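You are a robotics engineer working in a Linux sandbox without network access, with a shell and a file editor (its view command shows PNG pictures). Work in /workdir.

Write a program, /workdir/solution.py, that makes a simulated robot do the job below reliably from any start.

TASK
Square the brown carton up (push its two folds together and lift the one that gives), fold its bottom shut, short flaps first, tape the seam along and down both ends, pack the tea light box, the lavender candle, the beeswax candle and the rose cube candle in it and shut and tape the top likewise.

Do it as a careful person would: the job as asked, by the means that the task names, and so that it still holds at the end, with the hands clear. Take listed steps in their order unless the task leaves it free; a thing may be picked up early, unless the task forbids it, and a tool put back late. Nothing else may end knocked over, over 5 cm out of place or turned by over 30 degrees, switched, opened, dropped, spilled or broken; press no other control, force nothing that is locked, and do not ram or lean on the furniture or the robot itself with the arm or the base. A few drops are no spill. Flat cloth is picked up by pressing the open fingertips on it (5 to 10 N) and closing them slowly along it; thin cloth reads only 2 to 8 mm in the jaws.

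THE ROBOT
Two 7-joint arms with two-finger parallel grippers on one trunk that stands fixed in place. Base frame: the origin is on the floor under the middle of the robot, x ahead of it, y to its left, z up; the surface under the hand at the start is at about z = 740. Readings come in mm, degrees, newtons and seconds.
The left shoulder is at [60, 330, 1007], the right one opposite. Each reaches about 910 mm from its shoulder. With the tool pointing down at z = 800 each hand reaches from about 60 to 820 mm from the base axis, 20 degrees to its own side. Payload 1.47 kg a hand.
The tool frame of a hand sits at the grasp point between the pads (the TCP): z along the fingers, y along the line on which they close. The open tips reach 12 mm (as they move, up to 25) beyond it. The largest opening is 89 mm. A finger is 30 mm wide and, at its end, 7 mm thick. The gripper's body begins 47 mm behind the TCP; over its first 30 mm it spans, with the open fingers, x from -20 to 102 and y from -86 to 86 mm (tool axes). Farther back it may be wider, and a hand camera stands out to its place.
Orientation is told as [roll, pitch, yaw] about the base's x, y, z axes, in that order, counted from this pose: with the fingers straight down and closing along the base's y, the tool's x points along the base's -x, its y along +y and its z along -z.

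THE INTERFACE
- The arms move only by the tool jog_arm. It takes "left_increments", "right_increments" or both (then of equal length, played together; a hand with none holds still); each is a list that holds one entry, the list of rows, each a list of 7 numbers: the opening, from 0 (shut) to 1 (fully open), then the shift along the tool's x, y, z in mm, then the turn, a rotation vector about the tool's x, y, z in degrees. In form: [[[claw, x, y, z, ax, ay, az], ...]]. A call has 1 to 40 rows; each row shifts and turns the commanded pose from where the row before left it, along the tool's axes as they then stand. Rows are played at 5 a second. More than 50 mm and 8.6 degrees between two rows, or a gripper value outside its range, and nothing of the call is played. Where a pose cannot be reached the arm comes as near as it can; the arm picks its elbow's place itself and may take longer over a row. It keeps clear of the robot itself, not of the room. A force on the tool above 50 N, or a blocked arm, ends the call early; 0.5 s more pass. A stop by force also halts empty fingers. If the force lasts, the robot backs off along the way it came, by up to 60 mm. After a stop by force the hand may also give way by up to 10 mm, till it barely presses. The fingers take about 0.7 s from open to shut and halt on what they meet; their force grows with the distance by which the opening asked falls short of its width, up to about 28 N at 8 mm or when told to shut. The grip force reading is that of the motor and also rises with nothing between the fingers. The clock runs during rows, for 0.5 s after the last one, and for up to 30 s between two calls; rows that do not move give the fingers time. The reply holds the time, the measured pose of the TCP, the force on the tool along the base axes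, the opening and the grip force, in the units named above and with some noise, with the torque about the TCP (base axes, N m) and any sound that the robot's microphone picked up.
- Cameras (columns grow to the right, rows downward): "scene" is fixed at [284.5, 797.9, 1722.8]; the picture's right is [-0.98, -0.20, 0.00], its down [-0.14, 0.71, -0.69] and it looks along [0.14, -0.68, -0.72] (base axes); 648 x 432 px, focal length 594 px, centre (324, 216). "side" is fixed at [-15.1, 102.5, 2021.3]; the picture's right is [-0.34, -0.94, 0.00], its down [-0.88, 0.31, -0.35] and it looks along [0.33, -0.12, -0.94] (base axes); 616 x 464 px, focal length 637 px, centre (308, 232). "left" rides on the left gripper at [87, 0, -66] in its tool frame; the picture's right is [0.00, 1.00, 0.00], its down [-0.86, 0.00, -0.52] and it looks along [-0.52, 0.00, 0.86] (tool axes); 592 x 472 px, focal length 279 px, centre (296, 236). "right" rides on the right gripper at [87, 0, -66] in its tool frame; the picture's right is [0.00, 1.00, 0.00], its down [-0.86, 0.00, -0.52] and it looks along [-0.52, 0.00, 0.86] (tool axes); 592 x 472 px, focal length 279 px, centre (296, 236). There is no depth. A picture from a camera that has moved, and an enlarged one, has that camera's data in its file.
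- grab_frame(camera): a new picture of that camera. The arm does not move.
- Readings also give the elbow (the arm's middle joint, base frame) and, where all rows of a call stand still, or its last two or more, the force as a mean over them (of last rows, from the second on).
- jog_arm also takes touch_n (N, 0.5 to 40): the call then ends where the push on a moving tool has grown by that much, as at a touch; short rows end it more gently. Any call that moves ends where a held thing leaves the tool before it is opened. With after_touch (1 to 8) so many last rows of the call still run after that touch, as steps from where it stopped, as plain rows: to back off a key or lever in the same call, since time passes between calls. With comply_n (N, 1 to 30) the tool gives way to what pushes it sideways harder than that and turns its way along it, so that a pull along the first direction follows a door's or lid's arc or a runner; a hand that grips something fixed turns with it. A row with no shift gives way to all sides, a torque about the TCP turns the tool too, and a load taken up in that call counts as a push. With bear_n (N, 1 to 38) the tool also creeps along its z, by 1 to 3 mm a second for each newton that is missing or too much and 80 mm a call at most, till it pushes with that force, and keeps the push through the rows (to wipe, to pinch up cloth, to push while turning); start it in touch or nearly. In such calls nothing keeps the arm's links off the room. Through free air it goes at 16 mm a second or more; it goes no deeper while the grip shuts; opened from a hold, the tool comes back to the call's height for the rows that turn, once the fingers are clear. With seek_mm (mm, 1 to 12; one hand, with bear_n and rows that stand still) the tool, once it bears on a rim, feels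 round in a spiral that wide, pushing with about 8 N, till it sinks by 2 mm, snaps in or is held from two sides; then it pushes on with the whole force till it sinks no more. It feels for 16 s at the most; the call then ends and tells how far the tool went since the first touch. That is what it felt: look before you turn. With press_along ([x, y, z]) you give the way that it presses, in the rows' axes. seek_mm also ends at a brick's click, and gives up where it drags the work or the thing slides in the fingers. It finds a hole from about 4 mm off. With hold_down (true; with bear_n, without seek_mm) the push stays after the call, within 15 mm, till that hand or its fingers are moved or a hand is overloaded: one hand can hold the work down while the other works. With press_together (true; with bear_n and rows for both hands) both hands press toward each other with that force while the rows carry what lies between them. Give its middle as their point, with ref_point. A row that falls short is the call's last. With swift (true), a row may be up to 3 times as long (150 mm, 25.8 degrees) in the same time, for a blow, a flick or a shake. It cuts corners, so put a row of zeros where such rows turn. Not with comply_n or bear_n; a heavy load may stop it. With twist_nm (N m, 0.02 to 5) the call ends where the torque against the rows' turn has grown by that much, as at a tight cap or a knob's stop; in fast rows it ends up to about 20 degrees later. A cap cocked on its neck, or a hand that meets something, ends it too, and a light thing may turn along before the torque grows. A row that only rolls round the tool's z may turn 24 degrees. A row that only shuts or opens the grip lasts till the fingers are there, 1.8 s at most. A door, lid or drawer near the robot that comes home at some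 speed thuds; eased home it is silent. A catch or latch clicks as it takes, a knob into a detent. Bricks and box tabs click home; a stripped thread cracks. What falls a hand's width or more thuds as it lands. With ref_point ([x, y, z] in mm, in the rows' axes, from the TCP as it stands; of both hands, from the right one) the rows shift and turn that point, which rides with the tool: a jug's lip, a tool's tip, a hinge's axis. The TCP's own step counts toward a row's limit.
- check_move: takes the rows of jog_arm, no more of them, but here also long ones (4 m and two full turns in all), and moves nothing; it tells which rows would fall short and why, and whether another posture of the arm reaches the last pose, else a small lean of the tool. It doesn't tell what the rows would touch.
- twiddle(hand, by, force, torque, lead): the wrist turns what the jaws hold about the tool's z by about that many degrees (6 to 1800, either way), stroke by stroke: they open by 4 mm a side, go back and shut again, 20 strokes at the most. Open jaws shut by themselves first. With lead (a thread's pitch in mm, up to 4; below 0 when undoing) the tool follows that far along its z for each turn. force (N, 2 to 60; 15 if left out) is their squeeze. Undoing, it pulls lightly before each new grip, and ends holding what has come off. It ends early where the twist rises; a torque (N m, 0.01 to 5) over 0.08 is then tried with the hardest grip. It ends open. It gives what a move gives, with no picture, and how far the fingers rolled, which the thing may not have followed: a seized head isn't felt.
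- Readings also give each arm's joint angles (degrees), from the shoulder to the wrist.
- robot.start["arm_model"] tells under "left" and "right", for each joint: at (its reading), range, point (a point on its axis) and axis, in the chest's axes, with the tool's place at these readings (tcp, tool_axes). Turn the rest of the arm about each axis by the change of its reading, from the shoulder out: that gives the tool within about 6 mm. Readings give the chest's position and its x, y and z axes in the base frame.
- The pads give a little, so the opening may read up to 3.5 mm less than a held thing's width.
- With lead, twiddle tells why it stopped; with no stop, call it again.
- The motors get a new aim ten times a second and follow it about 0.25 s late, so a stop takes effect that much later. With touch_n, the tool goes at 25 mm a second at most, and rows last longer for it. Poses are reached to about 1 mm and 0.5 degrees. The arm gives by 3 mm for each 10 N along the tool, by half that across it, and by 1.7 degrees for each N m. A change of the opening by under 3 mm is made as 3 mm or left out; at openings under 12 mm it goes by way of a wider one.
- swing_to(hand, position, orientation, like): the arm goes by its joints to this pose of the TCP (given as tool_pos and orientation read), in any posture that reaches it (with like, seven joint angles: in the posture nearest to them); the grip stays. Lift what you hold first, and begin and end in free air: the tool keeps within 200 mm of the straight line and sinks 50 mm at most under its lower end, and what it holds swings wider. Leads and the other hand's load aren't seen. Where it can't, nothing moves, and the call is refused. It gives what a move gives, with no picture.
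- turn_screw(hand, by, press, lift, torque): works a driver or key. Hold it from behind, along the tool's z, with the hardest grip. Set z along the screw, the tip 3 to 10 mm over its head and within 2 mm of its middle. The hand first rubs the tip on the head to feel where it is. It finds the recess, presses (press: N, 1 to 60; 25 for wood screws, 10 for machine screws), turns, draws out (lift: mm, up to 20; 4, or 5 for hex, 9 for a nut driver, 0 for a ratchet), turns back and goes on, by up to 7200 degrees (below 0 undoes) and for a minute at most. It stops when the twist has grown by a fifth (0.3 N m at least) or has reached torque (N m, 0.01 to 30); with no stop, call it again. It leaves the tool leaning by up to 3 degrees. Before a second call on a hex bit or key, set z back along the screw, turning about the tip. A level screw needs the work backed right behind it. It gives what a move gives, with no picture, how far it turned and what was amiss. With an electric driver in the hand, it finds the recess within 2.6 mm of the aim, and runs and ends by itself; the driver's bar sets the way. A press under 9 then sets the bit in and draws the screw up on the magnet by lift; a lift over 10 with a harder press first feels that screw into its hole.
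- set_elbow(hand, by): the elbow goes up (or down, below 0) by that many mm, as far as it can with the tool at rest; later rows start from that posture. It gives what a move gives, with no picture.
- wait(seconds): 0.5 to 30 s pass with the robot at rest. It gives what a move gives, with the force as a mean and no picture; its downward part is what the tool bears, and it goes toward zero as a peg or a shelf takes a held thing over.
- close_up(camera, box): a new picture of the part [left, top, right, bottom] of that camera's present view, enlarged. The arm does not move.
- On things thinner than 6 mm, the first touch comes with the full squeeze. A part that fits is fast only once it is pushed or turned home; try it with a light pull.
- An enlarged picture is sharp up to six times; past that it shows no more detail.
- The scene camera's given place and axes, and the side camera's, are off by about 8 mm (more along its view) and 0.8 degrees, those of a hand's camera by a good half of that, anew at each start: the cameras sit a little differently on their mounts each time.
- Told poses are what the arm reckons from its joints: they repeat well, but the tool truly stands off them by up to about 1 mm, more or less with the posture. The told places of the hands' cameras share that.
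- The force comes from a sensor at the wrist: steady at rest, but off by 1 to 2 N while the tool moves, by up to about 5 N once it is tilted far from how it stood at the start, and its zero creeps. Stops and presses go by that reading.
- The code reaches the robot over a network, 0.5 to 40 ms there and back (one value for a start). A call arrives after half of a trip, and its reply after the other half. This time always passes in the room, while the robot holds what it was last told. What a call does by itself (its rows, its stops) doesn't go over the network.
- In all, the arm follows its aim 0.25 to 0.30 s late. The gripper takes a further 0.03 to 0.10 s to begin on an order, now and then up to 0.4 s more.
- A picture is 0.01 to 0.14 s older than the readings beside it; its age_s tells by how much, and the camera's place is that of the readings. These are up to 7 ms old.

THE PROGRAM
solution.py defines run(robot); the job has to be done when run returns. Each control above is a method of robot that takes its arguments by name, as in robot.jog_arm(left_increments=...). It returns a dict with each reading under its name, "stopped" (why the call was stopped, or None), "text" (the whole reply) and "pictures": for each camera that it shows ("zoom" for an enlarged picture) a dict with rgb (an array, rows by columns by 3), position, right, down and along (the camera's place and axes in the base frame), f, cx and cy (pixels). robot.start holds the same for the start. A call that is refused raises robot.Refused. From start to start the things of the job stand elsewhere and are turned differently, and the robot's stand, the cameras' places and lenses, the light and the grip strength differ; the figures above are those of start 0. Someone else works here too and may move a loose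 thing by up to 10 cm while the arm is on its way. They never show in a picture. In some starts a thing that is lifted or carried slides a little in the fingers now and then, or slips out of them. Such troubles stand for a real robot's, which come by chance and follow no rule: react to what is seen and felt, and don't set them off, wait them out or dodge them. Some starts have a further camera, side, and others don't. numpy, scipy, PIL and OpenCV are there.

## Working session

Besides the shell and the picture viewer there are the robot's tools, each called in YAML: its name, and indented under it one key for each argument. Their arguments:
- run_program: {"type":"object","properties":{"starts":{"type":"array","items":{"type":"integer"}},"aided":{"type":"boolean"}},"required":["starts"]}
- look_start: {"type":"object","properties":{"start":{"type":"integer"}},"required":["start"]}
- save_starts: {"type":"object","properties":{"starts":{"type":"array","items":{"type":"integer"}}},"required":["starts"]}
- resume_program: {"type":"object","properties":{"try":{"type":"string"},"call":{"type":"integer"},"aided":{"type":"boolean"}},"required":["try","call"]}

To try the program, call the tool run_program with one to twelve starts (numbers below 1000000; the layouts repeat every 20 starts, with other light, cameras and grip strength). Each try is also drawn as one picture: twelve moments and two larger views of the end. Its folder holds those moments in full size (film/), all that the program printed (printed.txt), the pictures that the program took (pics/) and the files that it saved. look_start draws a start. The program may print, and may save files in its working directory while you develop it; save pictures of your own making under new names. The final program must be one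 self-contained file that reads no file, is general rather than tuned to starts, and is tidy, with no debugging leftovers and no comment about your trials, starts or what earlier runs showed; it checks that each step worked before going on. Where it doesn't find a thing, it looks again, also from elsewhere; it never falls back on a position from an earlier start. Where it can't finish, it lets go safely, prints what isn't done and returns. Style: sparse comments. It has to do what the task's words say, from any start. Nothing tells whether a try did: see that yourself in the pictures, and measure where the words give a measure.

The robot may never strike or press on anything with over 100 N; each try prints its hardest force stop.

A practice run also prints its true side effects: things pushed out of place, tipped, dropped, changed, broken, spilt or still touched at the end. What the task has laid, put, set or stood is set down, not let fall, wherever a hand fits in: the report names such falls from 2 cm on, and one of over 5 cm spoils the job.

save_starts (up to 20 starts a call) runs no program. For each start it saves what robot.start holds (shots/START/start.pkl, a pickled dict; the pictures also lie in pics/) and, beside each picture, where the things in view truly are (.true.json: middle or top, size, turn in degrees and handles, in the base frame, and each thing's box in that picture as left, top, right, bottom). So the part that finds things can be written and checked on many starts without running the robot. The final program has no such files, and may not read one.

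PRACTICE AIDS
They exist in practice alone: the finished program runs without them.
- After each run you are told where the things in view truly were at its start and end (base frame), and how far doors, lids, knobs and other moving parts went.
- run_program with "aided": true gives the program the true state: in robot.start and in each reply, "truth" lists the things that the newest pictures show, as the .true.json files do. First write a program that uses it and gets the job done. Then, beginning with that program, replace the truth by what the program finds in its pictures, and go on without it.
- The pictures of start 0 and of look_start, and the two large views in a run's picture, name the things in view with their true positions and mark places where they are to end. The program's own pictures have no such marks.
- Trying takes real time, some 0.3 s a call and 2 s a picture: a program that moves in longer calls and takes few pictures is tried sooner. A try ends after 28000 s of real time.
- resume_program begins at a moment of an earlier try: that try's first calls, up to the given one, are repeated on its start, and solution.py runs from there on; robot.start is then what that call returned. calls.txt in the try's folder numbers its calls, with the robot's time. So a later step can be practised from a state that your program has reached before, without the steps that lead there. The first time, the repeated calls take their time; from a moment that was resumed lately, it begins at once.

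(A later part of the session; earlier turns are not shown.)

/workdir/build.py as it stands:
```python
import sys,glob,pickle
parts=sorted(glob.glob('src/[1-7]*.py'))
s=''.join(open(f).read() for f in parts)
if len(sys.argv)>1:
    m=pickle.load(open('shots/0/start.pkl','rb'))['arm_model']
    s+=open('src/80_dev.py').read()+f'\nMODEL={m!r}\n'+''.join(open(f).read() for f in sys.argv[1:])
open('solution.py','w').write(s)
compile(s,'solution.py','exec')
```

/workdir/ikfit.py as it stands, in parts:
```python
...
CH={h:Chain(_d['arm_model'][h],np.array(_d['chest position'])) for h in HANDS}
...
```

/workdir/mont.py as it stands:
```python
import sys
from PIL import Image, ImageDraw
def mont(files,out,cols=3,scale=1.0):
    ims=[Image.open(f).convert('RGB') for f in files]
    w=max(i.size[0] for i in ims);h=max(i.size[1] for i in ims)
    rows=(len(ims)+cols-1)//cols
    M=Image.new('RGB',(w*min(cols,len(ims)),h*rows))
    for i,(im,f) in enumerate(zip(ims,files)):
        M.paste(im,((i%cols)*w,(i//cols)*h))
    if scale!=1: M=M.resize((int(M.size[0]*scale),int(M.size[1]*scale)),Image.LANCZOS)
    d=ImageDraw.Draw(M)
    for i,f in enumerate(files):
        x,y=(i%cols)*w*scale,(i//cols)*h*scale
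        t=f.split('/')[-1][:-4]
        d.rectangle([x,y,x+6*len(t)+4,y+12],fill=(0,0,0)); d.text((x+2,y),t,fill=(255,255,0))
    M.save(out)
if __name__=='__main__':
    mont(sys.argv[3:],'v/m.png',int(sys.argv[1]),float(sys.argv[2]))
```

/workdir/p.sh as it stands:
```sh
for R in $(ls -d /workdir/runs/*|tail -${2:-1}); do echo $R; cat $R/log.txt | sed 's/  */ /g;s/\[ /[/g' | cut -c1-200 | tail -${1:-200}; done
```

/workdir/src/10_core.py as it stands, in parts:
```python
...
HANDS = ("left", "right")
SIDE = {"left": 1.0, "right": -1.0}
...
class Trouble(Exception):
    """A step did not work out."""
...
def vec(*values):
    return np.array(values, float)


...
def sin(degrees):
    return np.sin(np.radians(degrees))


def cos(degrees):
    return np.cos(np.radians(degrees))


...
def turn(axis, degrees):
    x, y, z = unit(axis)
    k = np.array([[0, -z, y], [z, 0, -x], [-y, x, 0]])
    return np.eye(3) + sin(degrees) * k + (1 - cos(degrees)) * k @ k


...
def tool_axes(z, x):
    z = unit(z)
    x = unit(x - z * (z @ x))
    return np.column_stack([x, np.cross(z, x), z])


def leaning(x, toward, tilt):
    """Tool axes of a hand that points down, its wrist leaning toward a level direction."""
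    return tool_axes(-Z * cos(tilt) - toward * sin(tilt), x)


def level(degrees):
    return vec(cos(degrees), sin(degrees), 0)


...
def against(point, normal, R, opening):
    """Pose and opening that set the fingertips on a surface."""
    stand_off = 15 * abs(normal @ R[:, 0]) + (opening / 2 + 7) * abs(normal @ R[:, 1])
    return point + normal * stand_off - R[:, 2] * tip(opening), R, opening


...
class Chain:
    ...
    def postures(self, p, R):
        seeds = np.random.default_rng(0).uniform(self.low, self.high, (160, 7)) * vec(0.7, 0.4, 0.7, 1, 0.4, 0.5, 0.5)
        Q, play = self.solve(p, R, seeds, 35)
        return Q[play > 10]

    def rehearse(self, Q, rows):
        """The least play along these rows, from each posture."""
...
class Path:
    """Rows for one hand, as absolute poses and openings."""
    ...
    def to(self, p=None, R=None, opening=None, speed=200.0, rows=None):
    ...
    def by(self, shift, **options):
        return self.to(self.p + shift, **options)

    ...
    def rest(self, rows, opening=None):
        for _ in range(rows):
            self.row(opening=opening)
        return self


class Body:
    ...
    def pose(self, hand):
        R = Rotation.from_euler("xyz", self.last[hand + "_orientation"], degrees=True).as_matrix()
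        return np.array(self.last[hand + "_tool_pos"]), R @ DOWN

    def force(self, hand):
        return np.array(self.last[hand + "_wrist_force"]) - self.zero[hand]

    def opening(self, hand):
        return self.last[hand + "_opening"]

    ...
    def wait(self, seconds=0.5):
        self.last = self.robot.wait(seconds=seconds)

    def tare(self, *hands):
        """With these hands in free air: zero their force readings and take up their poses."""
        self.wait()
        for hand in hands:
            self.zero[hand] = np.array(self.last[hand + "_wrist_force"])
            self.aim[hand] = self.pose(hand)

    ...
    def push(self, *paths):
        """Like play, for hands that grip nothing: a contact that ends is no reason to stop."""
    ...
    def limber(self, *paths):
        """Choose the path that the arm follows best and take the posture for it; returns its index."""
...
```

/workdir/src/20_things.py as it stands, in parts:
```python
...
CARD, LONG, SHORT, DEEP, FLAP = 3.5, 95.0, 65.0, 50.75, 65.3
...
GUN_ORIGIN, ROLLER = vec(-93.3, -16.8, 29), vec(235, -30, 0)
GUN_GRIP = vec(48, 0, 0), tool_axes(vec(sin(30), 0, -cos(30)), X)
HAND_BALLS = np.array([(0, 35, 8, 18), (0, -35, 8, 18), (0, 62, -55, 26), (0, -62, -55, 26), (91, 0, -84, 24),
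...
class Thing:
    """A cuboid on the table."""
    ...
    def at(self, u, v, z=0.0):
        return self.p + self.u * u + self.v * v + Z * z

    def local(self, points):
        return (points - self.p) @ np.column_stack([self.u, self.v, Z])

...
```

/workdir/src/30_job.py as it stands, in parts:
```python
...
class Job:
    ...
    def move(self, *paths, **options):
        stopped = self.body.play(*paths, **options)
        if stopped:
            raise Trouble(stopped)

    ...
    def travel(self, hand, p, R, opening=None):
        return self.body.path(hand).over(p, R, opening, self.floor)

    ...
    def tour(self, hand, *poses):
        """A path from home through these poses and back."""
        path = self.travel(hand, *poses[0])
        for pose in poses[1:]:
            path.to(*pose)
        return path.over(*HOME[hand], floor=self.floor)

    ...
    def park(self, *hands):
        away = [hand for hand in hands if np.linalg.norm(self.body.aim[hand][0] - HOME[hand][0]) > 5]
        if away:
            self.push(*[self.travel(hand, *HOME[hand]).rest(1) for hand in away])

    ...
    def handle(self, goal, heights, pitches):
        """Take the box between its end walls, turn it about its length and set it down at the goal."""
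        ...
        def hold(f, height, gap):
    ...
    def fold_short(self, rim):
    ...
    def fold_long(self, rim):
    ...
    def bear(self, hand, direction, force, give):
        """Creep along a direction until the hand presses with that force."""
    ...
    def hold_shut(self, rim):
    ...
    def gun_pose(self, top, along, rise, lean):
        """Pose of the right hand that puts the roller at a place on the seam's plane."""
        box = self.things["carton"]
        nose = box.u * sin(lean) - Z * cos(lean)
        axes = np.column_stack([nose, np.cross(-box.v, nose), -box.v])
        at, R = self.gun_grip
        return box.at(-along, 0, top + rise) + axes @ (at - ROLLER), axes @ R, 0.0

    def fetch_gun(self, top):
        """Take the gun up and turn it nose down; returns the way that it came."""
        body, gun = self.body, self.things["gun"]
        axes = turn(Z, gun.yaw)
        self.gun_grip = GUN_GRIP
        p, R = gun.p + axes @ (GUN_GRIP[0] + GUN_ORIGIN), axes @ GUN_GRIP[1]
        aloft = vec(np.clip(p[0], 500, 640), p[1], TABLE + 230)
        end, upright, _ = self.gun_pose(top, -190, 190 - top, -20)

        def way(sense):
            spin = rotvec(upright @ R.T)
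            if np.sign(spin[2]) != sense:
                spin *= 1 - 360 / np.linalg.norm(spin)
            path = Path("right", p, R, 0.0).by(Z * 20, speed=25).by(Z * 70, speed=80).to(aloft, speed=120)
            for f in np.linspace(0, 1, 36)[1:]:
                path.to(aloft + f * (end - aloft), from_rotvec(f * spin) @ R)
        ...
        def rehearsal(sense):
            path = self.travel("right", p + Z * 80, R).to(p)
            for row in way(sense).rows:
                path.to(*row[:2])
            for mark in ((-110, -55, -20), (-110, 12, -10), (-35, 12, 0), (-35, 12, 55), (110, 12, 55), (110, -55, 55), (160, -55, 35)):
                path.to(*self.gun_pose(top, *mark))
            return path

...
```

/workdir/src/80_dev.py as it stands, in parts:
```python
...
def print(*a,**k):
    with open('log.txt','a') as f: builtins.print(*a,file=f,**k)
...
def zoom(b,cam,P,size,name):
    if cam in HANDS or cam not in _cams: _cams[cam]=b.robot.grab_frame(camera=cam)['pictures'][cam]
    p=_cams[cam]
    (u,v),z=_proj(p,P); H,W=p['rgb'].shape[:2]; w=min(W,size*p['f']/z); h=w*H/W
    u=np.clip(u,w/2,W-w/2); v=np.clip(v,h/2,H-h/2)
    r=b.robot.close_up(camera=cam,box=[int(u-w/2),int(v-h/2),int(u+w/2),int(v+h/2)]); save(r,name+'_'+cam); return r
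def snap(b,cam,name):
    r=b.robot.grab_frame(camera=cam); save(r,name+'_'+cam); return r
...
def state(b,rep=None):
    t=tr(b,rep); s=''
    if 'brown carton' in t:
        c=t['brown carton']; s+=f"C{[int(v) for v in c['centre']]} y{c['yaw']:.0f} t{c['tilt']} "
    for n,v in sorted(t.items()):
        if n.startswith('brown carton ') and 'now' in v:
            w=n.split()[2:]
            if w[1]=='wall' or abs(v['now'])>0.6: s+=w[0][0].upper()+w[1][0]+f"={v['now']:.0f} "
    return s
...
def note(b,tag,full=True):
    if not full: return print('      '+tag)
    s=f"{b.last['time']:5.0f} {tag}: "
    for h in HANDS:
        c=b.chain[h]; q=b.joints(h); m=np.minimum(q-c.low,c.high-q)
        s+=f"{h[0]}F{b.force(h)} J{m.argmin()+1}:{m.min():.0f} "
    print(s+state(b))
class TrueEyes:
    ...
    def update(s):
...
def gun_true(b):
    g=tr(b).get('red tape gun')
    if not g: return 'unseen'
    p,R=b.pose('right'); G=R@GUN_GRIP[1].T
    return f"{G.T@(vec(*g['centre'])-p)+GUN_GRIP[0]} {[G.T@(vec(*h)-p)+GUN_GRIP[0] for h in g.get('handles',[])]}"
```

```bash
cd /workdir && tail -3 runs/035_start4/calls.txt | cut -c1-100; cat > src/m1.py <<'E'
def test(b,j):
    j.things['carton']=box=Thing('standing',(510,-88.5),-78); top=170.2;  box.size[2]=171
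    b.grip['right']=0; b.aim['left']=(b.aim['left'][0]-Z*5,b.aim['left'][1]); b.zero['right']=b.force('right')-vec(0.4,-0.6,7.1)
    T=turn(Y,-3.9); j.gun_grip=(T@(GUN_GRIP[0]-vec(2.5,0,3.7)),T@GUN_GRIP[1])
    j.things['carton']=Thing('standing',(508.3,-89.1),-78); b.aim['right']=j.gun_pose(top,-35,8,0)[:2]; j.things['carton']=box
    def go(*marks,speed=30):
        path=b.path('right')
        for m in marks: path.to(*j.gun_pose(top,*m),speed=speed)
        j.move(path.rest(2)); tell(marks[-1])
    def tell(m):
        p,R=b.pose('right'); P=box.local(p+R@j.gun_grip[1].T@(ROLLER-j.gun_grip[0])); F=b.force('right')
        note(b,f"{np.array(m)} at {-P[0]:.1f} {P[2]-top:.1f} v{P[1]:.1f} F {-F@box.u:.1f} {F[2]:.1f} o{b.opening('right')} {b.last.get('heard','')}")
    j.push(b.path('left').by(Z*15,speed=20).by(Z*50-box.u*50)); b.tare('left'); j.park('left'); tell([0])
    go(*[(-35,8,a) for a in range(5,51,5)],speed=100)
    R=leaning(box.v,box.v,30); hold=lambda gap: against(box.at(-25,50,top+gap),Z,R,60)
    b.limber(j.tour('left',hold(30),hold(0)))
    j.push(j.travel('left',hold(40)[0]-box.u*120+box.v*30,R,60).to(*hold(20)).rest(2)); b.tare('left')
    j.push(b.path('left').to(*hold(-3),speed=20).rest(2)); j.bear('left',-Z,14,0.35); tell([0])
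    snap(b,'side','hold2')
    go((30,8,50));go((90,8,50))
    go((103,8,50),(106,4,50),speed=15);go((106,-10,50),(104,-15,50),speed=15)
    go((104,-60,50)); snap(b,'side','down')
    for a in (45,41,37,33): go((104,-60,a))
    snap(b,'side','cut')
    go((125,-60,40)); go((150,-60,40)); snap(b,'side','away'); go((190,-60,40)); go((230,-40,40))
    zoom(b,'side',box.at(-98,0,130),300,'end');zoom(b,'scene',box.at(-98,0,130),300,'end')
E
python3 build.py src/m1.py
```

```text
119 291.9 s jog_arm
120 291.9 s grab_frame
121 293.0 s wait
```

resume_program:
  try: "035_start4"
  call: 121
  aided: true

```text
start 4: the program ran to its end; ended at 304 s after 5 calls; force stops 0; side effects: oc gun is still touched; picture: runs/036_start4/film.png
truly, at the start (base frame, mm): brown carton middle [482.0, -59.0, 742.0], turned -95.0 degrees; tea light box middle [532.0, 170.0, 758.0], turned 4.0 degrees; brown carton inside top [437.0, -55.0, 808.0], turned -95.0 degrees; lavender candle middle [429.0, 107.0, 760.0], turned -58.0 degrees; beeswax candle middle [690.0, 51.0, 757.0], turned 45.0 degrees; rose cube candle middle [627.0, 178.0, 758.0], turned -107.0 degrees; brown carton back wall middle [471.0, -188.0, 750.0], turned to 178.0 degrees (shut 90.0, open 0.0); brown carton back bottom flap middle [387.0, -181.0, 750.0], turned to 0.0 degrees (shut 90.0, open 0.0); brown carton front bottom flap middle [398.0, -52.0, 742.0], turned to 0.0 degrees (shut 90.0, open 0.0); brown carton left wall middle [484.0, -29.0, 748.0], turned to 2.0 degrees (shut 90.0, open 0.0); brown carton left bottom flap middle [404.0, -22.0, 748.0], turned to 0.0 degrees (shut 90.0, open 0.0); brown carton back top flap middle [555.0, -195.0, 750.0], turned to 0.0 degrees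 (shut 90.0, open 0.0); brown carton front top flap middle [565.0, -66.0, 742.0], turned to 0.0 degrees (shut 90.0, open 0.0); brown carton left top flap middle [564.0, -35.0, 748.0], turned to 0.0 degrees (shut 90.0, open 0.0); red tape gun middle [557.0, -381.0, 769.0], turned -5.0 degrees
truly, at the end (base frame, mm): brown carton middle [444.0, -103.0, 856.0], turned -78.0 degrees; tea light box middle [532.0, 170.0, 758.0], turned 4.0 degrees; brown carton inside top [510.0, -88.0, 901.0], turned -78.0 degrees; lavender candle middle [429.0, 107.0, 760.0], turned -58.0 degrees; beeswax candle middle [690.0, 51.0, 757.0], turned 45.0 degrees; rose cube candle middle [627.0, 178.0, 758.0], turned -107.0 degrees; red tape gun middle [501.0, -46.0, 1048.0], turned -78.0 degrees; brown carton left bottom flap middle [496.0, -27.0, 903.0], turned to 90.0 degrees (shut 90.0, open 0.0); brown carton back bottom flap middle [543.0, -82.0, 907.0], turned to 90.4 degrees (shut 90.0, open 0.0); brown carton front bottom flap middle [477.0, -96.0, 907.0], turned to 90.4 degrees (shut 90.0, open 0.0); brown carton left wall middle [489.0, 6.0, 856.0], turned to 89.6 degrees (shut 90.0, open 0.0); brown carton right bottom flap middle [524.0, -151.0, 903.0], turned to 90.0 degrees (shut 90.0, open 0.0); brown carton back wall middle [575.0, -75.0, 856.0], turned to 90.4 degrees (shut 90.0, open 0.0); brown carton left top flap middle [489.0, 6.0, 777.0], turned to 0.0 degrees (shut 90.0, open 0.0); brown carton back top flap middle [574.0, -75.0, 773.0], turned to 1.2 degrees (shut 90.0, open 0.0); brown carton front top flap middle [445.0, -103.0, 773.0], turned to 0.2 degrees (shut 90.0, open 0.0)
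truly, parts that move: brown carton back wall turns from 90 (shut) to 0 (open) degrees: 178 at the start, 90.4 to 178 on the way, 90.4 at the end; brown carton back bottom flap turns from 90 (shut) to 0 (open) degrees: 0 at the start, 0 to 90.4 on the way, 90.4 at the end; brown carton front bottom flap turns from 90 (shut) to 0 (open) degrees: 0 at the start, 0 to 90.4 on the way, 90.4 at the end; brown carton left wall turns from 90 (shut) to 0 (open) degrees: 2 at the start, 2 to 90 on the way, 89.6 at the end; brown carton left bottom flap turns from 90 (shut) to 0 (open) degrees: 0 at the start, 0 to 90 on the way, 90 at the end; brown carton back top flap turns from 90 (shut) to 0 (open) degrees: 0 at the start, 0 to 2 on the way, 1.2 at the end; brown carton front top flap turns from 90 (shut) to 0 (open) degrees: 0 at the start, -0.5 to 1.6 on the way, 0.2 at the end; brown carton left top flap turns from 90 (shut) to 0 (open) degrees: 0 at the start, 0 to 0 on the way, 0 at the end
```

```bash
cd /workdir && sh p.sh | cut -c1-175; python3 mont.py 3 1 runs/036*/d0*.png
```

```text
/workdir/runs/036_start4
 300 [0] at -32.7 10.3 v-0.1 F -0.1 6.8 o22.0 : lF[1.6 -1.1 1. ] J4:61 rF[-0.7 -0.3 6.8] J4:42 C[444, -103, 856] y-78 t90 Bb=90 Bt=1 Fb=90 Lb=90 Lw=90 Rb=90 Rw=90 
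 303 [-35 8 50] at -37.0 11.8 v0.3 F -0.4 4.7 o22.0 rip: lF[1.5 -1.1 1.2] J4:61 rF[0.1 -0.4 4.7] J7:56 C[444, -103, 856] y-78 t90 Bb=90 Bt=1 Fb=90 Lb=90 Lw=90 Rb=90 Rw=90 
 limber left [-50] [-3. -13. 3. 120. 1. 73. -1.]
TROUBLE Trouble("out of the left arm's reach") [('run', 754), ('test', 780), ('limber', 321)]
 303.9 END: l [470.6 329.7 1030.9] F[1.8 -1.1 1.2] o34.0 | r [492.1 0.6 1065.3] F[0.2 -0.4 4.5] o22.0 | C[444, -103, 856] y-78 t90 Bb=90 Bt=1 Fb=90 Lb=90 Lw=90 Rb=90 Rw=90 Traceback (most recent call last):
  File "/workdir/mont.py", line 18, in <module>
    mont(sys.argv[3:],'v/m.png',int(sys.argv[1]),float(sys.argv[2]))
    ~~~~^^^^^^^^^^^^^^^^^^^^^^^^^^^^^^^^^^^^^^^^^^^^^^^^^^^^^^^^^^^^
  File "/workdir/mont.py", line 4, in mont
    ims=[Image.open(f).convert('RGB') for f in files]
         ~~~~~~~~~~^^^
    fp = builtins.open(filename, "rb")
FileNotFoundError: [Errno 2] No such file or directory: 'runs/036*/d0*.png'
```

View /workdir/v/m.png

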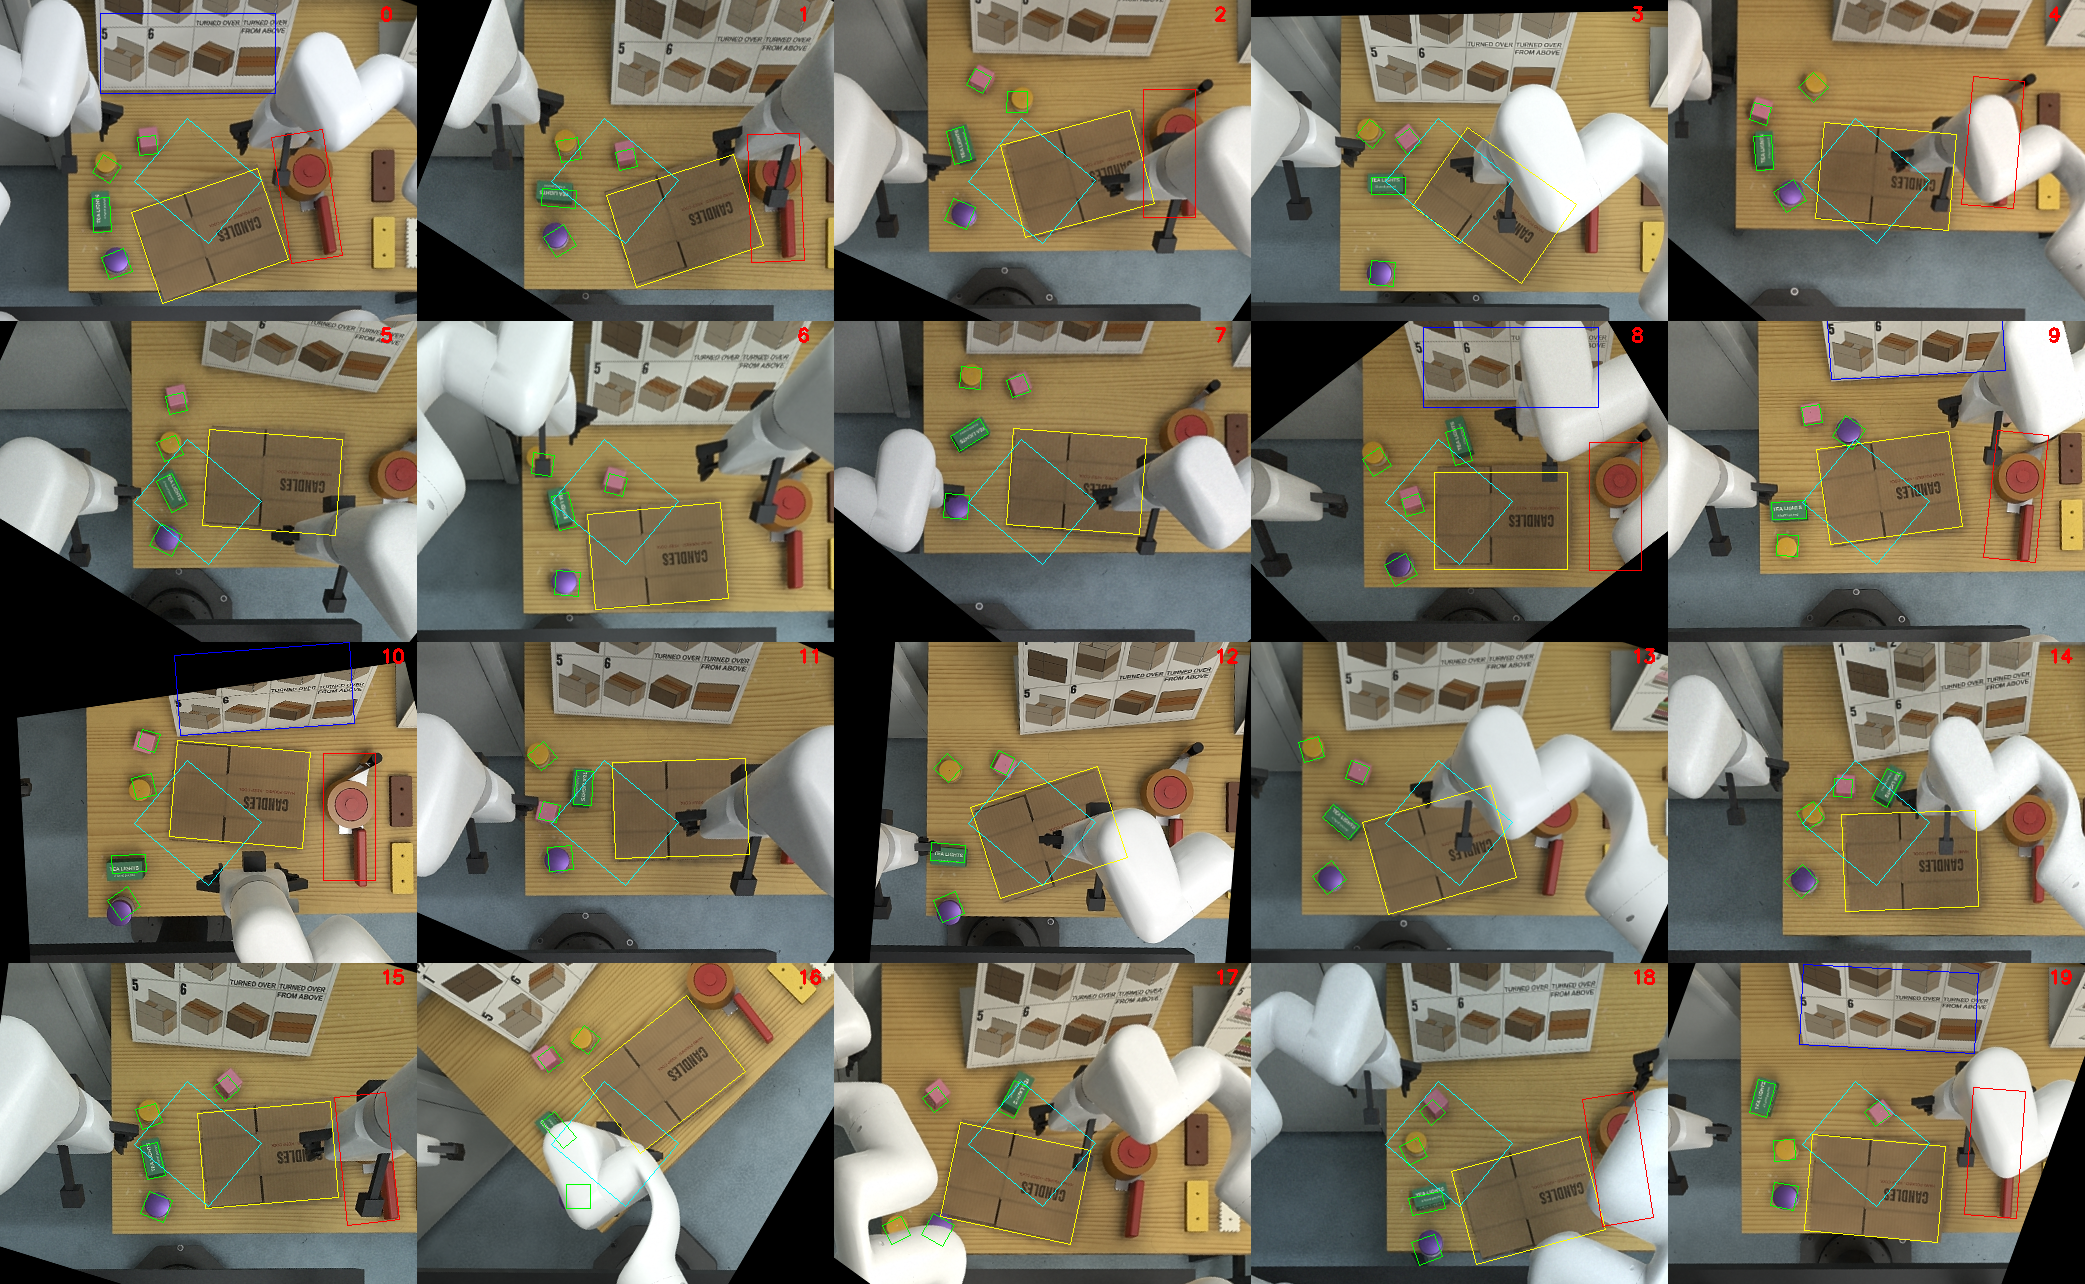

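```bash
cd /workdir && sed -i '1a import os\nif os.path.exists("/workdir/v/m.png"): os.remove("/workdir/v/m.png")' mont.py
cat ikfit.py | head -12; cat > scan7.py <<'E'
from ikfit import *
from multiprocessing import Pool
def gp(x,y,yaw,top,t,a,z,be):
    u,v=level(yaw),level(yaw+90); n=u*sin(be)-Z*cos(be); G=np.column_stack([n,np.cross(-v,n),-v])
    return vec(x,y,740+top+z)-u*a+G@vec(48-235,30,0),G@tool_axes(vec(sin(t),0,-cos(t)),X)
def best(h,poses):
    c=CH[h]; P=Path(h,*poses[0][:2],0)
    for m in poses: P.to(*m[:2])
    Q0=c.postures(*poses[0][:2])
    if not len(Q0): return -50,None
    m=c.rehearse(Q0.copy(),P.rows); return m.max(),Q0[m.argmax()]
def tape(x,y,yaw,top,t,b0=-20,b1=52):
    return best('right',[gp(x,y,yaw,top,t,*m) for m in ((-160,-55,b0),(-110,-55,b0),(-110,12,b0),(-35,12,0),(40,12,30),(110,12,b1),(110,-60,b1),(110,-60,35),(150,-60,40))])
def flip(x,y,yaw0,yaw1,p0,p1,h0=68,h1=116):
    def hold(h,f,z):
        u=level(yaw0+f*(yaw1-yaw0)); out=-u*SIDE[h]; T=turn(u,p0+f*(p1-p0))
        return against(vec(x,y,740+z)+out*98.5,out,T@leaning(out,out,22),60)
    return [best(h,[hold(h,0,h0)]+[hold(h,f,150) for f in np.linspace(0,1,10)]+[hold(h,1,h1)])[0] for h in HANDS]
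def job(a): return '%3d/%3d'%tuple(tape(*a[:3],top,a[3])[0] for top in (170,108))
def job2(a): return '%3d/%3d'%tuple(flip(*a))
XY=((460,-60),(460,-200),(500,-60),(500,-130),(500,-200),(540,-130),(540,-220))
if __name__=='__main__':
    print(XY)
    with Pool() as P:
        for t in (34,42,49):
            for yaw in (-35,-45,-55):
                print('tape',t,yaw,' |'.join(P.map(job,[(x,y,yaw,t) for x,y in XY])))
        for p0,p1 in ((0,0),(70,-20),(45,-45),(20,-70)):
            for yaw in (-35,-45,-55,-65):
                print('flip',p0,yaw,' |'.join(P.map(job2,[(x,y,yaw,yaw,p0,p1) for x,y in XY])))
E
time python3 scan7.py
```

```text
import pickle,numpy as np,glob,sys
exec(open('/workdir/src/10_core.py').read())
np.set_printoptions(precision=0,suppress=True,linewidth=200)
_d=pickle.load(open('/workdir/shots/0/start.pkl','rb'))
CH={h:Chain(_d['arm_model'][h],np.array(_d['chest position'])) for h in HANDS}
if __name__=='__main__':
    r=pickle.load(open(sorted(glob.glob('runs/*'))[-1]+'/rec.pkl','rb'))
    for h,q0,rows,q1,_,F in r[-int(sys.argv[1]):]:
        if np.abs(q1-q0).max()>8:
            Q=q0[None].copy(); m=CH[h].rehearse(Q,rows); print(h[0],len(rows),q0,q1,Q[0]-q1,m)
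((460, -60), (460, -200), (500, -60), (500, -130), (500, -200), (540, -130), (540, -220))
tape 34 -35  13/  7 |-22/-20 | 12/ 17 |  8/ 13 |-20/ -4 | 15/ 22 | -5/ -4
tape 34 -45  18/  5 |  6/  8 | 12/  5 | 13/  7 |  0/  9 | 10/ 16 | 11/ 11
tape 34 -55  10/  0 | 18/ 12 |  9/  1 | 17/  3 | 13/  4 | 13/  2 | 12/ 12
tape 42 -35  24/ 10 |-20/-20 | 22/ 12 | 13/  5 |-18/-19 | 15/ 10 |-10/  0
tape 42 -45  13/  8 | -1/ 13 | 16/ 14 | 21/ 12 |  6/  6 | 27/  8 | 13/ 10
tape 42 -55  12/  6 | 22/ 13 | 10/  4 | 17/  9 | 17/ 14 | 16/ 13 | 22/ 11
tape 49 -35  18/ 15 |-14/-20 | 25/ 23 | 16/ 15 | -9/-13 | 23/ 14 | -8/ -9
tape 49 -45  12/  7 |  6/ -1 | 15/ 11 | 18/ 15 | 13/  9 | 25/ 21 | 17/ 12
tape 49 -55   5/  4 | 21/ 19 | 10/  9 | 12/  7 | 15/ 13 | 14/ 11 | 21/ 18
flip 0 -35  30/ 30 | 30/ 30 | 30/ 30 | 30/ 30 | 30/ 30 | 30/ 25 | 30/ 27
flip 0 -45  30/ 30 | 30/ 30 | 30/ 30 | 30/ 30 | 30/ 30 | 30/ 30 | 30/ 30
flip 0 -55  30/ 30 | 30/ 30 | 30/ 30 | 30/ 30 | 30/ 30 | 30/ 30 | 30/ 30
flip 0 -65  30/ 30 | 30/ 30 | 30/ 30 | 30/ 30 | 30/ 30 | 30/ 30 | 30/ 30
flip 70 -35  30/ 23 | 30/ 30 | 30/-50 | 30/ 10 | 30/ 18 | 30/-50 | 30/-50
flip 70 -45  25/ 30 | 30/ 30 | 21/ 15 | 30/ 23 | 30/ 27 | 30/-50 | 30/ -1
flip 70 -55  14/ 30 | 30/ 30 | 14/ 29 | 22/ 30 | 25/ 30 | 17/ 14 | 20/ 16
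flip 70 -65   7/ 25 | 15/ 30 | 11/ 30 |  8/ 30 | 11/ 30 |  4/ 29 |  8/ 29
flip 45 -35  28/-50 | 30/-50 | 18/-50 | 30/-50 | 30/-50 | 28/-50 | 30/-50
flip 45 -45  15/-50 | 26/  0 | 16/-50 | 18/-50 | 22/-50 | 15/-50 | 19/-50
flip 45 -55  25/-50 | 19/ 15 | 22/-50 | 27/-50 | 20/-50 | 29/-50 | 18/-50
flip 45 -65  18/ 18 | 30/ 27 | 19/-50 | 19/-50 | 30/-50 | 26/-50 | 30/-50
flip 20 -35  16/-50 | 10/-50 | 22/-50 | 18/-50 | 13/-50 | 20/-50 | 10/-50
flip 20 -45  28/-50 | 21/-50 | 29/-50 | 30/-50 | 24/-50 | 30/-50 | 23/-50
flip 20 -55  28/-50 | 30/-50 | 30/-50 | 30/-50 | 30/-50 | 30/-50 | 30/-50
flip 20 -65  30/-50 | 30/-50 | 30/-50 | 30/-50 | 30/-50 | 30/-50 | 30/-50
real	0m12.002s
user	0m20.693s
sys	0m0.094s
```

```bash
cd /workdir
python3 - <<'E'
s=open('src/20_things.py').read()
s=s.replace("GUN_GRIP = vec(48, 0, 0), tool_axes(vec(sin(30), 0, -cos(30)), X)","GUN_GRIP = vec(44, 0, 5), tool_axes(vec(sin(40), 0, -cos(40)), X)")
open('src/20_things.py','w').write(s)
s=open('src/30_job.py').read()
s=s.replace("self.gun_pose(top, -190, 190 - top, -20)","self.gun_pose(top, -150, 200 - top, -10)")
s=s.replace("((-110, -55, -20), (-110, 12, -10), (-35, 12, 0), (-35, 12, 55), (110, 12, 55), (110, -55, 55), (160, -55, 35))","((-110, -55, -10), (-110, 12, -10), (-35, 12, 0), (40, 12, 20), (40, 12, 52), (110, 12, 52), (110, -55, 52), (140, -55, 35))")
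s+='''
    def roll(self, top, *marks, speed=35.0):
        path = self.body.path("right")
        for mark in marks:
            path.to(*self.gun_pose(top, *mark), speed=speed)
        self.move(path.rest(2))
        tell(self, top, marks[-1])

    def press_roller(self, top, mark, toward, force, give):
        """Lead the roller on from a mark until it presses with that force; returns the mark reached."""
        mark, direction = vec(*mark), -self.things["carton"].u * toward[0] + Z * toward[1]
        for _ in range(8):
            self.roll(top, mark, speed=20)
            missing = force + self.body.force("right") @ direction
            if abs(missing) < 0.18 * force:
                return mark
            mark[:2] += vec(*toward) * np.clip(missing * give, -5, 5)
        raise Trouble("the roller does not meet the carton")

    def tape(self, rim):
        body, box, top = self.body, self.things["carton"], rim + CARD
        self.roll(top, (-130, -55, -10), speed=90)
        body.tare("right")
        wall = self.press_roller(top, (-108, -55, -10), (1, 0), 4.5, 1.3)[0]
        self.roll(top, (wall, -10, -10))
        self.roll(top, (wall, 10, -10), (wall + 2, 16, -10), (wall + 11, 16, -10), speed=20)
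        rise = self.press_roller(top, (wall + 12, 10, -10), (0, -1), 6.5, 0.35)[1]
        self.roll(top, (-35, rise, 0))
        rise = self.press_roller(top, (-35, rise, 0), (0, -1), 6.5, 0.35)[1]

        R = leaning(box.u, box.v, 35)
        path = body.path("left").by(Z * 15, speed=20).by(Z * 15)
        self.push(path.to(*against(box.at(-30, 52, top + 25), Z, R, 0.0)).by(-Z * 15).rest(2))
        body.tare("left")
        self.push(body.path("left").by(-Z * 13, speed=20).rest(2))
        self.bear("left", -Z, 15, 0.35)

        self.roll(top, (40, rise, 20))
        self.roll(top, (40, rise + 8, 20), *[(40, rise + 8, lean) for lean in range(24, 53, 4)], speed=70)
        body.tare("right")
        rise = self.press_roller(top, (40, rise, 52), (0, -1), 6, 0.6)[1]
        self.roll(top, (90, rise, 52))
        self.roll(top, (103, rise, 52), (107, rise - 4, 52), (107, -10, 52), speed=20)
        wall = self.press_roller(top, (105, -12, 52), (-1, 0), 4.5, 1.0)[0]
        self.roll(top, (wall, -58, 52))
        return wall
'''
open('src/30_job.py','w').write(s)
s=open('src/80_dev.py').read()
s+='''def tell(j,top,m):
    b=j.body; box=j.things['carton']
    p,R=b.pose('right'); P=box.local(p+R@j.gun_grip[1].T@(ROLLER-j.gun_grip[0])); F=b.force('right')
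    note(b,f"{np.array(m)} at {-P[0]:.1f} {P[2]-top:.1f} v{P[1]:.1f} F {-F@box.u:.1f} {F[2]:.1f} o{b.opening('right')} {b.last.get('heard','')}")
'''
s=s.replace("if w[1]=='wall' or abs(v['now'])>0.6:","if abs(v['now'])>2.5 and abs(v['now']-90)>1.5:")
open('src/80_dev.py','w').write(s)
E
cat > src/m1.py <<'E'
def test(b,j):
    j.things['carton']=Thing('lying',(480,-104),-95)
    j.park(*HANDS); snap(b,'side','sq'); j.eyes.update()
    W=((500,-130),-47)
    j.handle(Thing('lying',*W),(68.5,68.5),(0,0))
    j.handle(Thing('standing',*W),(68.5,116),(66,-24))
    j.park(*HANDS); b.wait(); j.eyes.update()
    print(j.things['carton'].p,j.things['carton'].yaw)
    j.fold_short(166.7); j.fold_long(166.7)
    j.park(*HANDS); b.wait(); j.eyes.update()
    print(j.things['carton'].p,j.things['carton'].yaw)
    way=j.fetch_gun(170.2); print(gun_true(b)); snap(b,'right','hub')
    j.hold_shut(166.7)
E
python3 build.py src/m1.py
```

```text
(no output)
```

resume_program:
  try: "024_start4"
  call: 48
  aided: true

```text
start 4: the program ran to its end; ended at 128 s after 14 calls; force stops 0; side effects: none; picture: runs/037_start4/film.png
truly, at the start (base frame, mm): brown carton middle [482.0, -59.0, 742.0], turned -95.0 degrees; tea light box middle [532.0, 170.0, 758.0], turned 4.0 degrees; brown carton inside top [437.0, -55.0, 808.0], turned -95.0 degrees; lavender candle middle [429.0, 107.0, 760.0], turned -58.0 degrees; beeswax candle middle [690.0, 51.0, 757.0], turned 45.0 degrees; rose cube candle middle [627.0, 178.0, 758.0], turned -107.0 degrees; brown carton back wall middle [471.0, -188.0, 750.0], turned to 178.0 degrees (shut 90.0, open 0.0); brown carton back bottom flap middle [387.0, -181.0, 750.0], turned to 0.0 degrees (shut 90.0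, open 0.0); brown carton front bottom flap middle [398.0, -52.0, 742.0], turned to 0.0 degrees (shut 90.0, open 0.0); brown carton left wall middle [484.0, -29.0, 748.0], turned to 2.0 degrees (shut 90.0, open 0.0); brown carton left bottom flap middle [404.0, -22.0, 748.0], turned to 0.0 degrees (shut 90.0, open 0.0); brown carton back top flap middle [555.0, -195.0, 750.0], turned to 0.0 degrees (shut 90.0, open 0.0); brown carton front top flap middle [565.0, -66.0, 742.0], turned to 0.0 degrees (shut 90.0, open 0.0); brown carton left top flap middle [564.0, -35.0, 748.0], turned to 0.0 degrees (shut 90.0, open 0.0); red tape gun middle [557.0, -381.0, 769.0], turned -5.0 degrees
truly, at the end (base frame, mm): brown carton middle [487.0, -113.0, 742.0], turned -47.0 degrees; tea light box middle [532.0, 170.0, 758.0], turned 4.0 degrees; lavender candle middle [426.0, 173.0, 760.0], turned -63.0 degrees; beeswax candle middle [690.0, 51.0, 757.0], turned 45.0 degrees; rose cube candle middle [627.0, 178.0, 758.0], turned -107.0 degrees; brown carton back bottom flap middle [453.0, -200.0, 869.0], turned to 0.0 degrees (shut 90.0, open 0.0); brown carton right bottom flap middle [508.0, -253.0, 805.0], turned to -0.0 degrees (shut 90.0, open 0.0); brown carton back wall middle [514.0, -142.0, 869.0], turned to 107.9 degrees (shut 90.0, open 0.0); brown carton right wall middle [567.0, -199.0, 805.0], turned to 72.1 degrees (shut 90.0, open 0.0); red tape gun middle [557.0, -381.0, 769.0], turned -5.0 degrees; brown carton back top flap middle [575.0, -85.0, 869.0], turned to 0.0 degrees (shut 90.0, open 0.0); brown carton left bottom flap middle [376.0, -112.0, 806.0], turned to 0.0 degrees (shut 90.0, open 0.0); brown carton right top flap middle [625.0, -144.0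, 805.0], turned to -0.0 degrees (shut 90.0, open 0.0); brown carton front bottom flap middle [426.0, -170.0, 742.0], turned to 0.2 degrees (shut 90.0, open 0.0); yellow wax sponge middle [460.0, -511.0, 747.0], turned 0.0 degrees; brown carton left wall middle [435.0, -57.0, 806.0], turned to 72.1 degrees (shut 90.0, open 0.0)
truly, parts that move: brown carton back wall turns from 90 (shut) to 0 (open) degrees: 178 at the start, 89.9 to 178 on the way, 107.9 at the end; brown carton back bottom flap turns from 90 (shut) to 0 (open) degrees: 0 at the start, 0 to 0 on the way, 0 at the end; brown carton front bottom flap turns from 90 (shut) to 0 (open) degrees: 0 at the start, 0 to 0.2 on the way, 0.2 at the end; brown carton left wall turns from 90 (shut) to 0 (open) degrees: 2 at the start, 2 to 90.1 on the way, 72.1 at the end; brown carton left bottom flap turns from 90 (shut) to 0 (open) degrees: 0 at the start, 0 to 0 on the way, 0 at the end; brown carton back top flap turns from 90 (shut) to 0 (open) degrees: 0 at the start, 0 to 0 on the way, 0 at the end; brown carton front top flap turns from 90 (shut) to 0 (open) degrees: 0 at the start, 0 to 0 on the way, 0 at the end; brown carton left top flap turns from 90 (shut) to 0 (open) degrees: 0 at the start, 0 to 0 on the way, 0 at the end
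```

```bash
cd /workdir && sh p.sh | cut -c1-175; tail -1 runs/037*/calls.txt
```

```text
/workdir/runs/037_start4
 limber left [30] [-64. -25. 54. 120. 20. 77. -18.]
 limber right [30] [0. -13. -0. 120. 0. 73. -0.]
 111 squeeze -1.5 9.8: lF[-0.3 10.9 5.4] J3:59 rF[-0.2 -8.8 -0.6] J4:40 C[482, -121, 742] y-95 t0 Bw=122 Lw=58 Rw=58 
 116 turned: lF[-1.6 3. 5.1] J7:49 rF[3. -3.9 -0.1] J4:72 C[487, -114, 742] y-47 t0 Bw=106 Lw=74 Rw=74 
 118 down: lF[-2.5 3. 6.1] J7:51 rF[3.8 -4.2 0.9] J4:72 C[487, -114, 742] y-47 t0 Bw=109 Lw=71 Rw=71 
 121 free: lF[0.5 0.2 1.3] J4:45 rF[0.1 -0.2 -0.5] J4:66 C[487, -113, 742] y-47 t0 Bw=108 Lw=72 Rw=72 
 limber left [-20] [-49. -19. 43. 120. 13. 74. -12.]
TROUBLE Trouble("out of the left arm's reach") [('run', 800), ('test', 820), ('handle', 532), ('gather', 408), ('limber', 321)]
 127.5 END: l [469.8 331. 1029. ] F[1.3 -1. 1.3] o60.0 | r [471.1 -330. 1030.6] F[0.1 -0.1 -0.3] o60.0 | C[487, -113, 742] y-47 t0 Bw=108 Lw=72 Rw=72 
62 127.5 s wait
```

```bash
cd /workdir && tail -16 runs/037*/calls.txt | cut -c1-150; ls runs/037*/film; python3 ikfit.py 20; python3 mont.py 4 0.6 runs/037*/film/*0[1-8]*.png
```

```text
47 93.3 s jog_arm
48 94.3 s wait
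49 98.9 s jog_arm
50 98.9 s grab_frame
51 101.5 s swing_to
52 102.5 s wait
53 106.9 s jog_arm
54 107.9 s wait
55 109.3 s jog_arm
56 111.0 s jog_arm
57 116.2 s jog_arm
58 118.0 s jog_arm
59 119.5 s jog_arm
60 121.2 s jog_arm
61 126.4 s jog_arm
62 127.5 s wait
00_93s.png
01_93s.png
02_99s.png
03_99s.png
04_107s.png
05_107s.png
06_116s.png
07_116s.png
08_126s.png
09_126s.png
10_128s.png
11_128s.png
l 16 [-57.  37.  70. 131.  27.  35. -19.] [-122.   22.  130.  120.  -17.   76.   15.] [ 13. -16. -16.   9.  45. -19. -29.] [-50.]
r 16 [ -4. -10.  13. 131.  10.  57.  99.] [  0. -13.  -0. 120.   0.  73.  -0.] [ 0. -0. -0. -0. -0.  0.  0.] [30.]
l 19 [-63. -25.  54. 120.  20.  76. -17.] [-89. -40. 113. 114.  70.  61.  74.] [-1.  0.  1. -0. -0. -0.  0.] [30.]
r 19 [  0. -13.  -0. 120.   0.  73.  -0.] [ -6.   0.  -1. 140.  32.  45.  63.] [-0.  0.  0. -0. -0.  0.  0.] [30.]
l 23 [-90. -44. 116. 111.  73.  61.  75.] [-57. -47. 101. 130.  80.  41. 126.] [-0. -0.  0. -0.  0.  0.  0.] [30.]
r 23 [ -4.   3.   1. 141.  36.  40.  64.] [ 1. 31.  6. 97. 15. 67. 45.] [-0. -0.  0.  0.  0. -0. -0.] [30.]
l 6 [-58. -47. 103. 130.  82.  40. 124.] [-50. -44.  96. 136.  79.  40. 125.] [-0.  0. -0.  0. -0.  0.  0.] [30.]
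l 23 [-50. -44.  96. 136.  79.  40. 125.] [-44. -18.  38. 121.  12.  74. -10.] [-1. -0.  1. -0.  0.  0. -0.] [30.]
r 23 [-1. 34.  5. 91. 15. 70. 44.] [ -4. -13.   4. 120.   1.  73.  -1.] [-0. -0.  0.  0.  0. -0. -0.] [30.]
```

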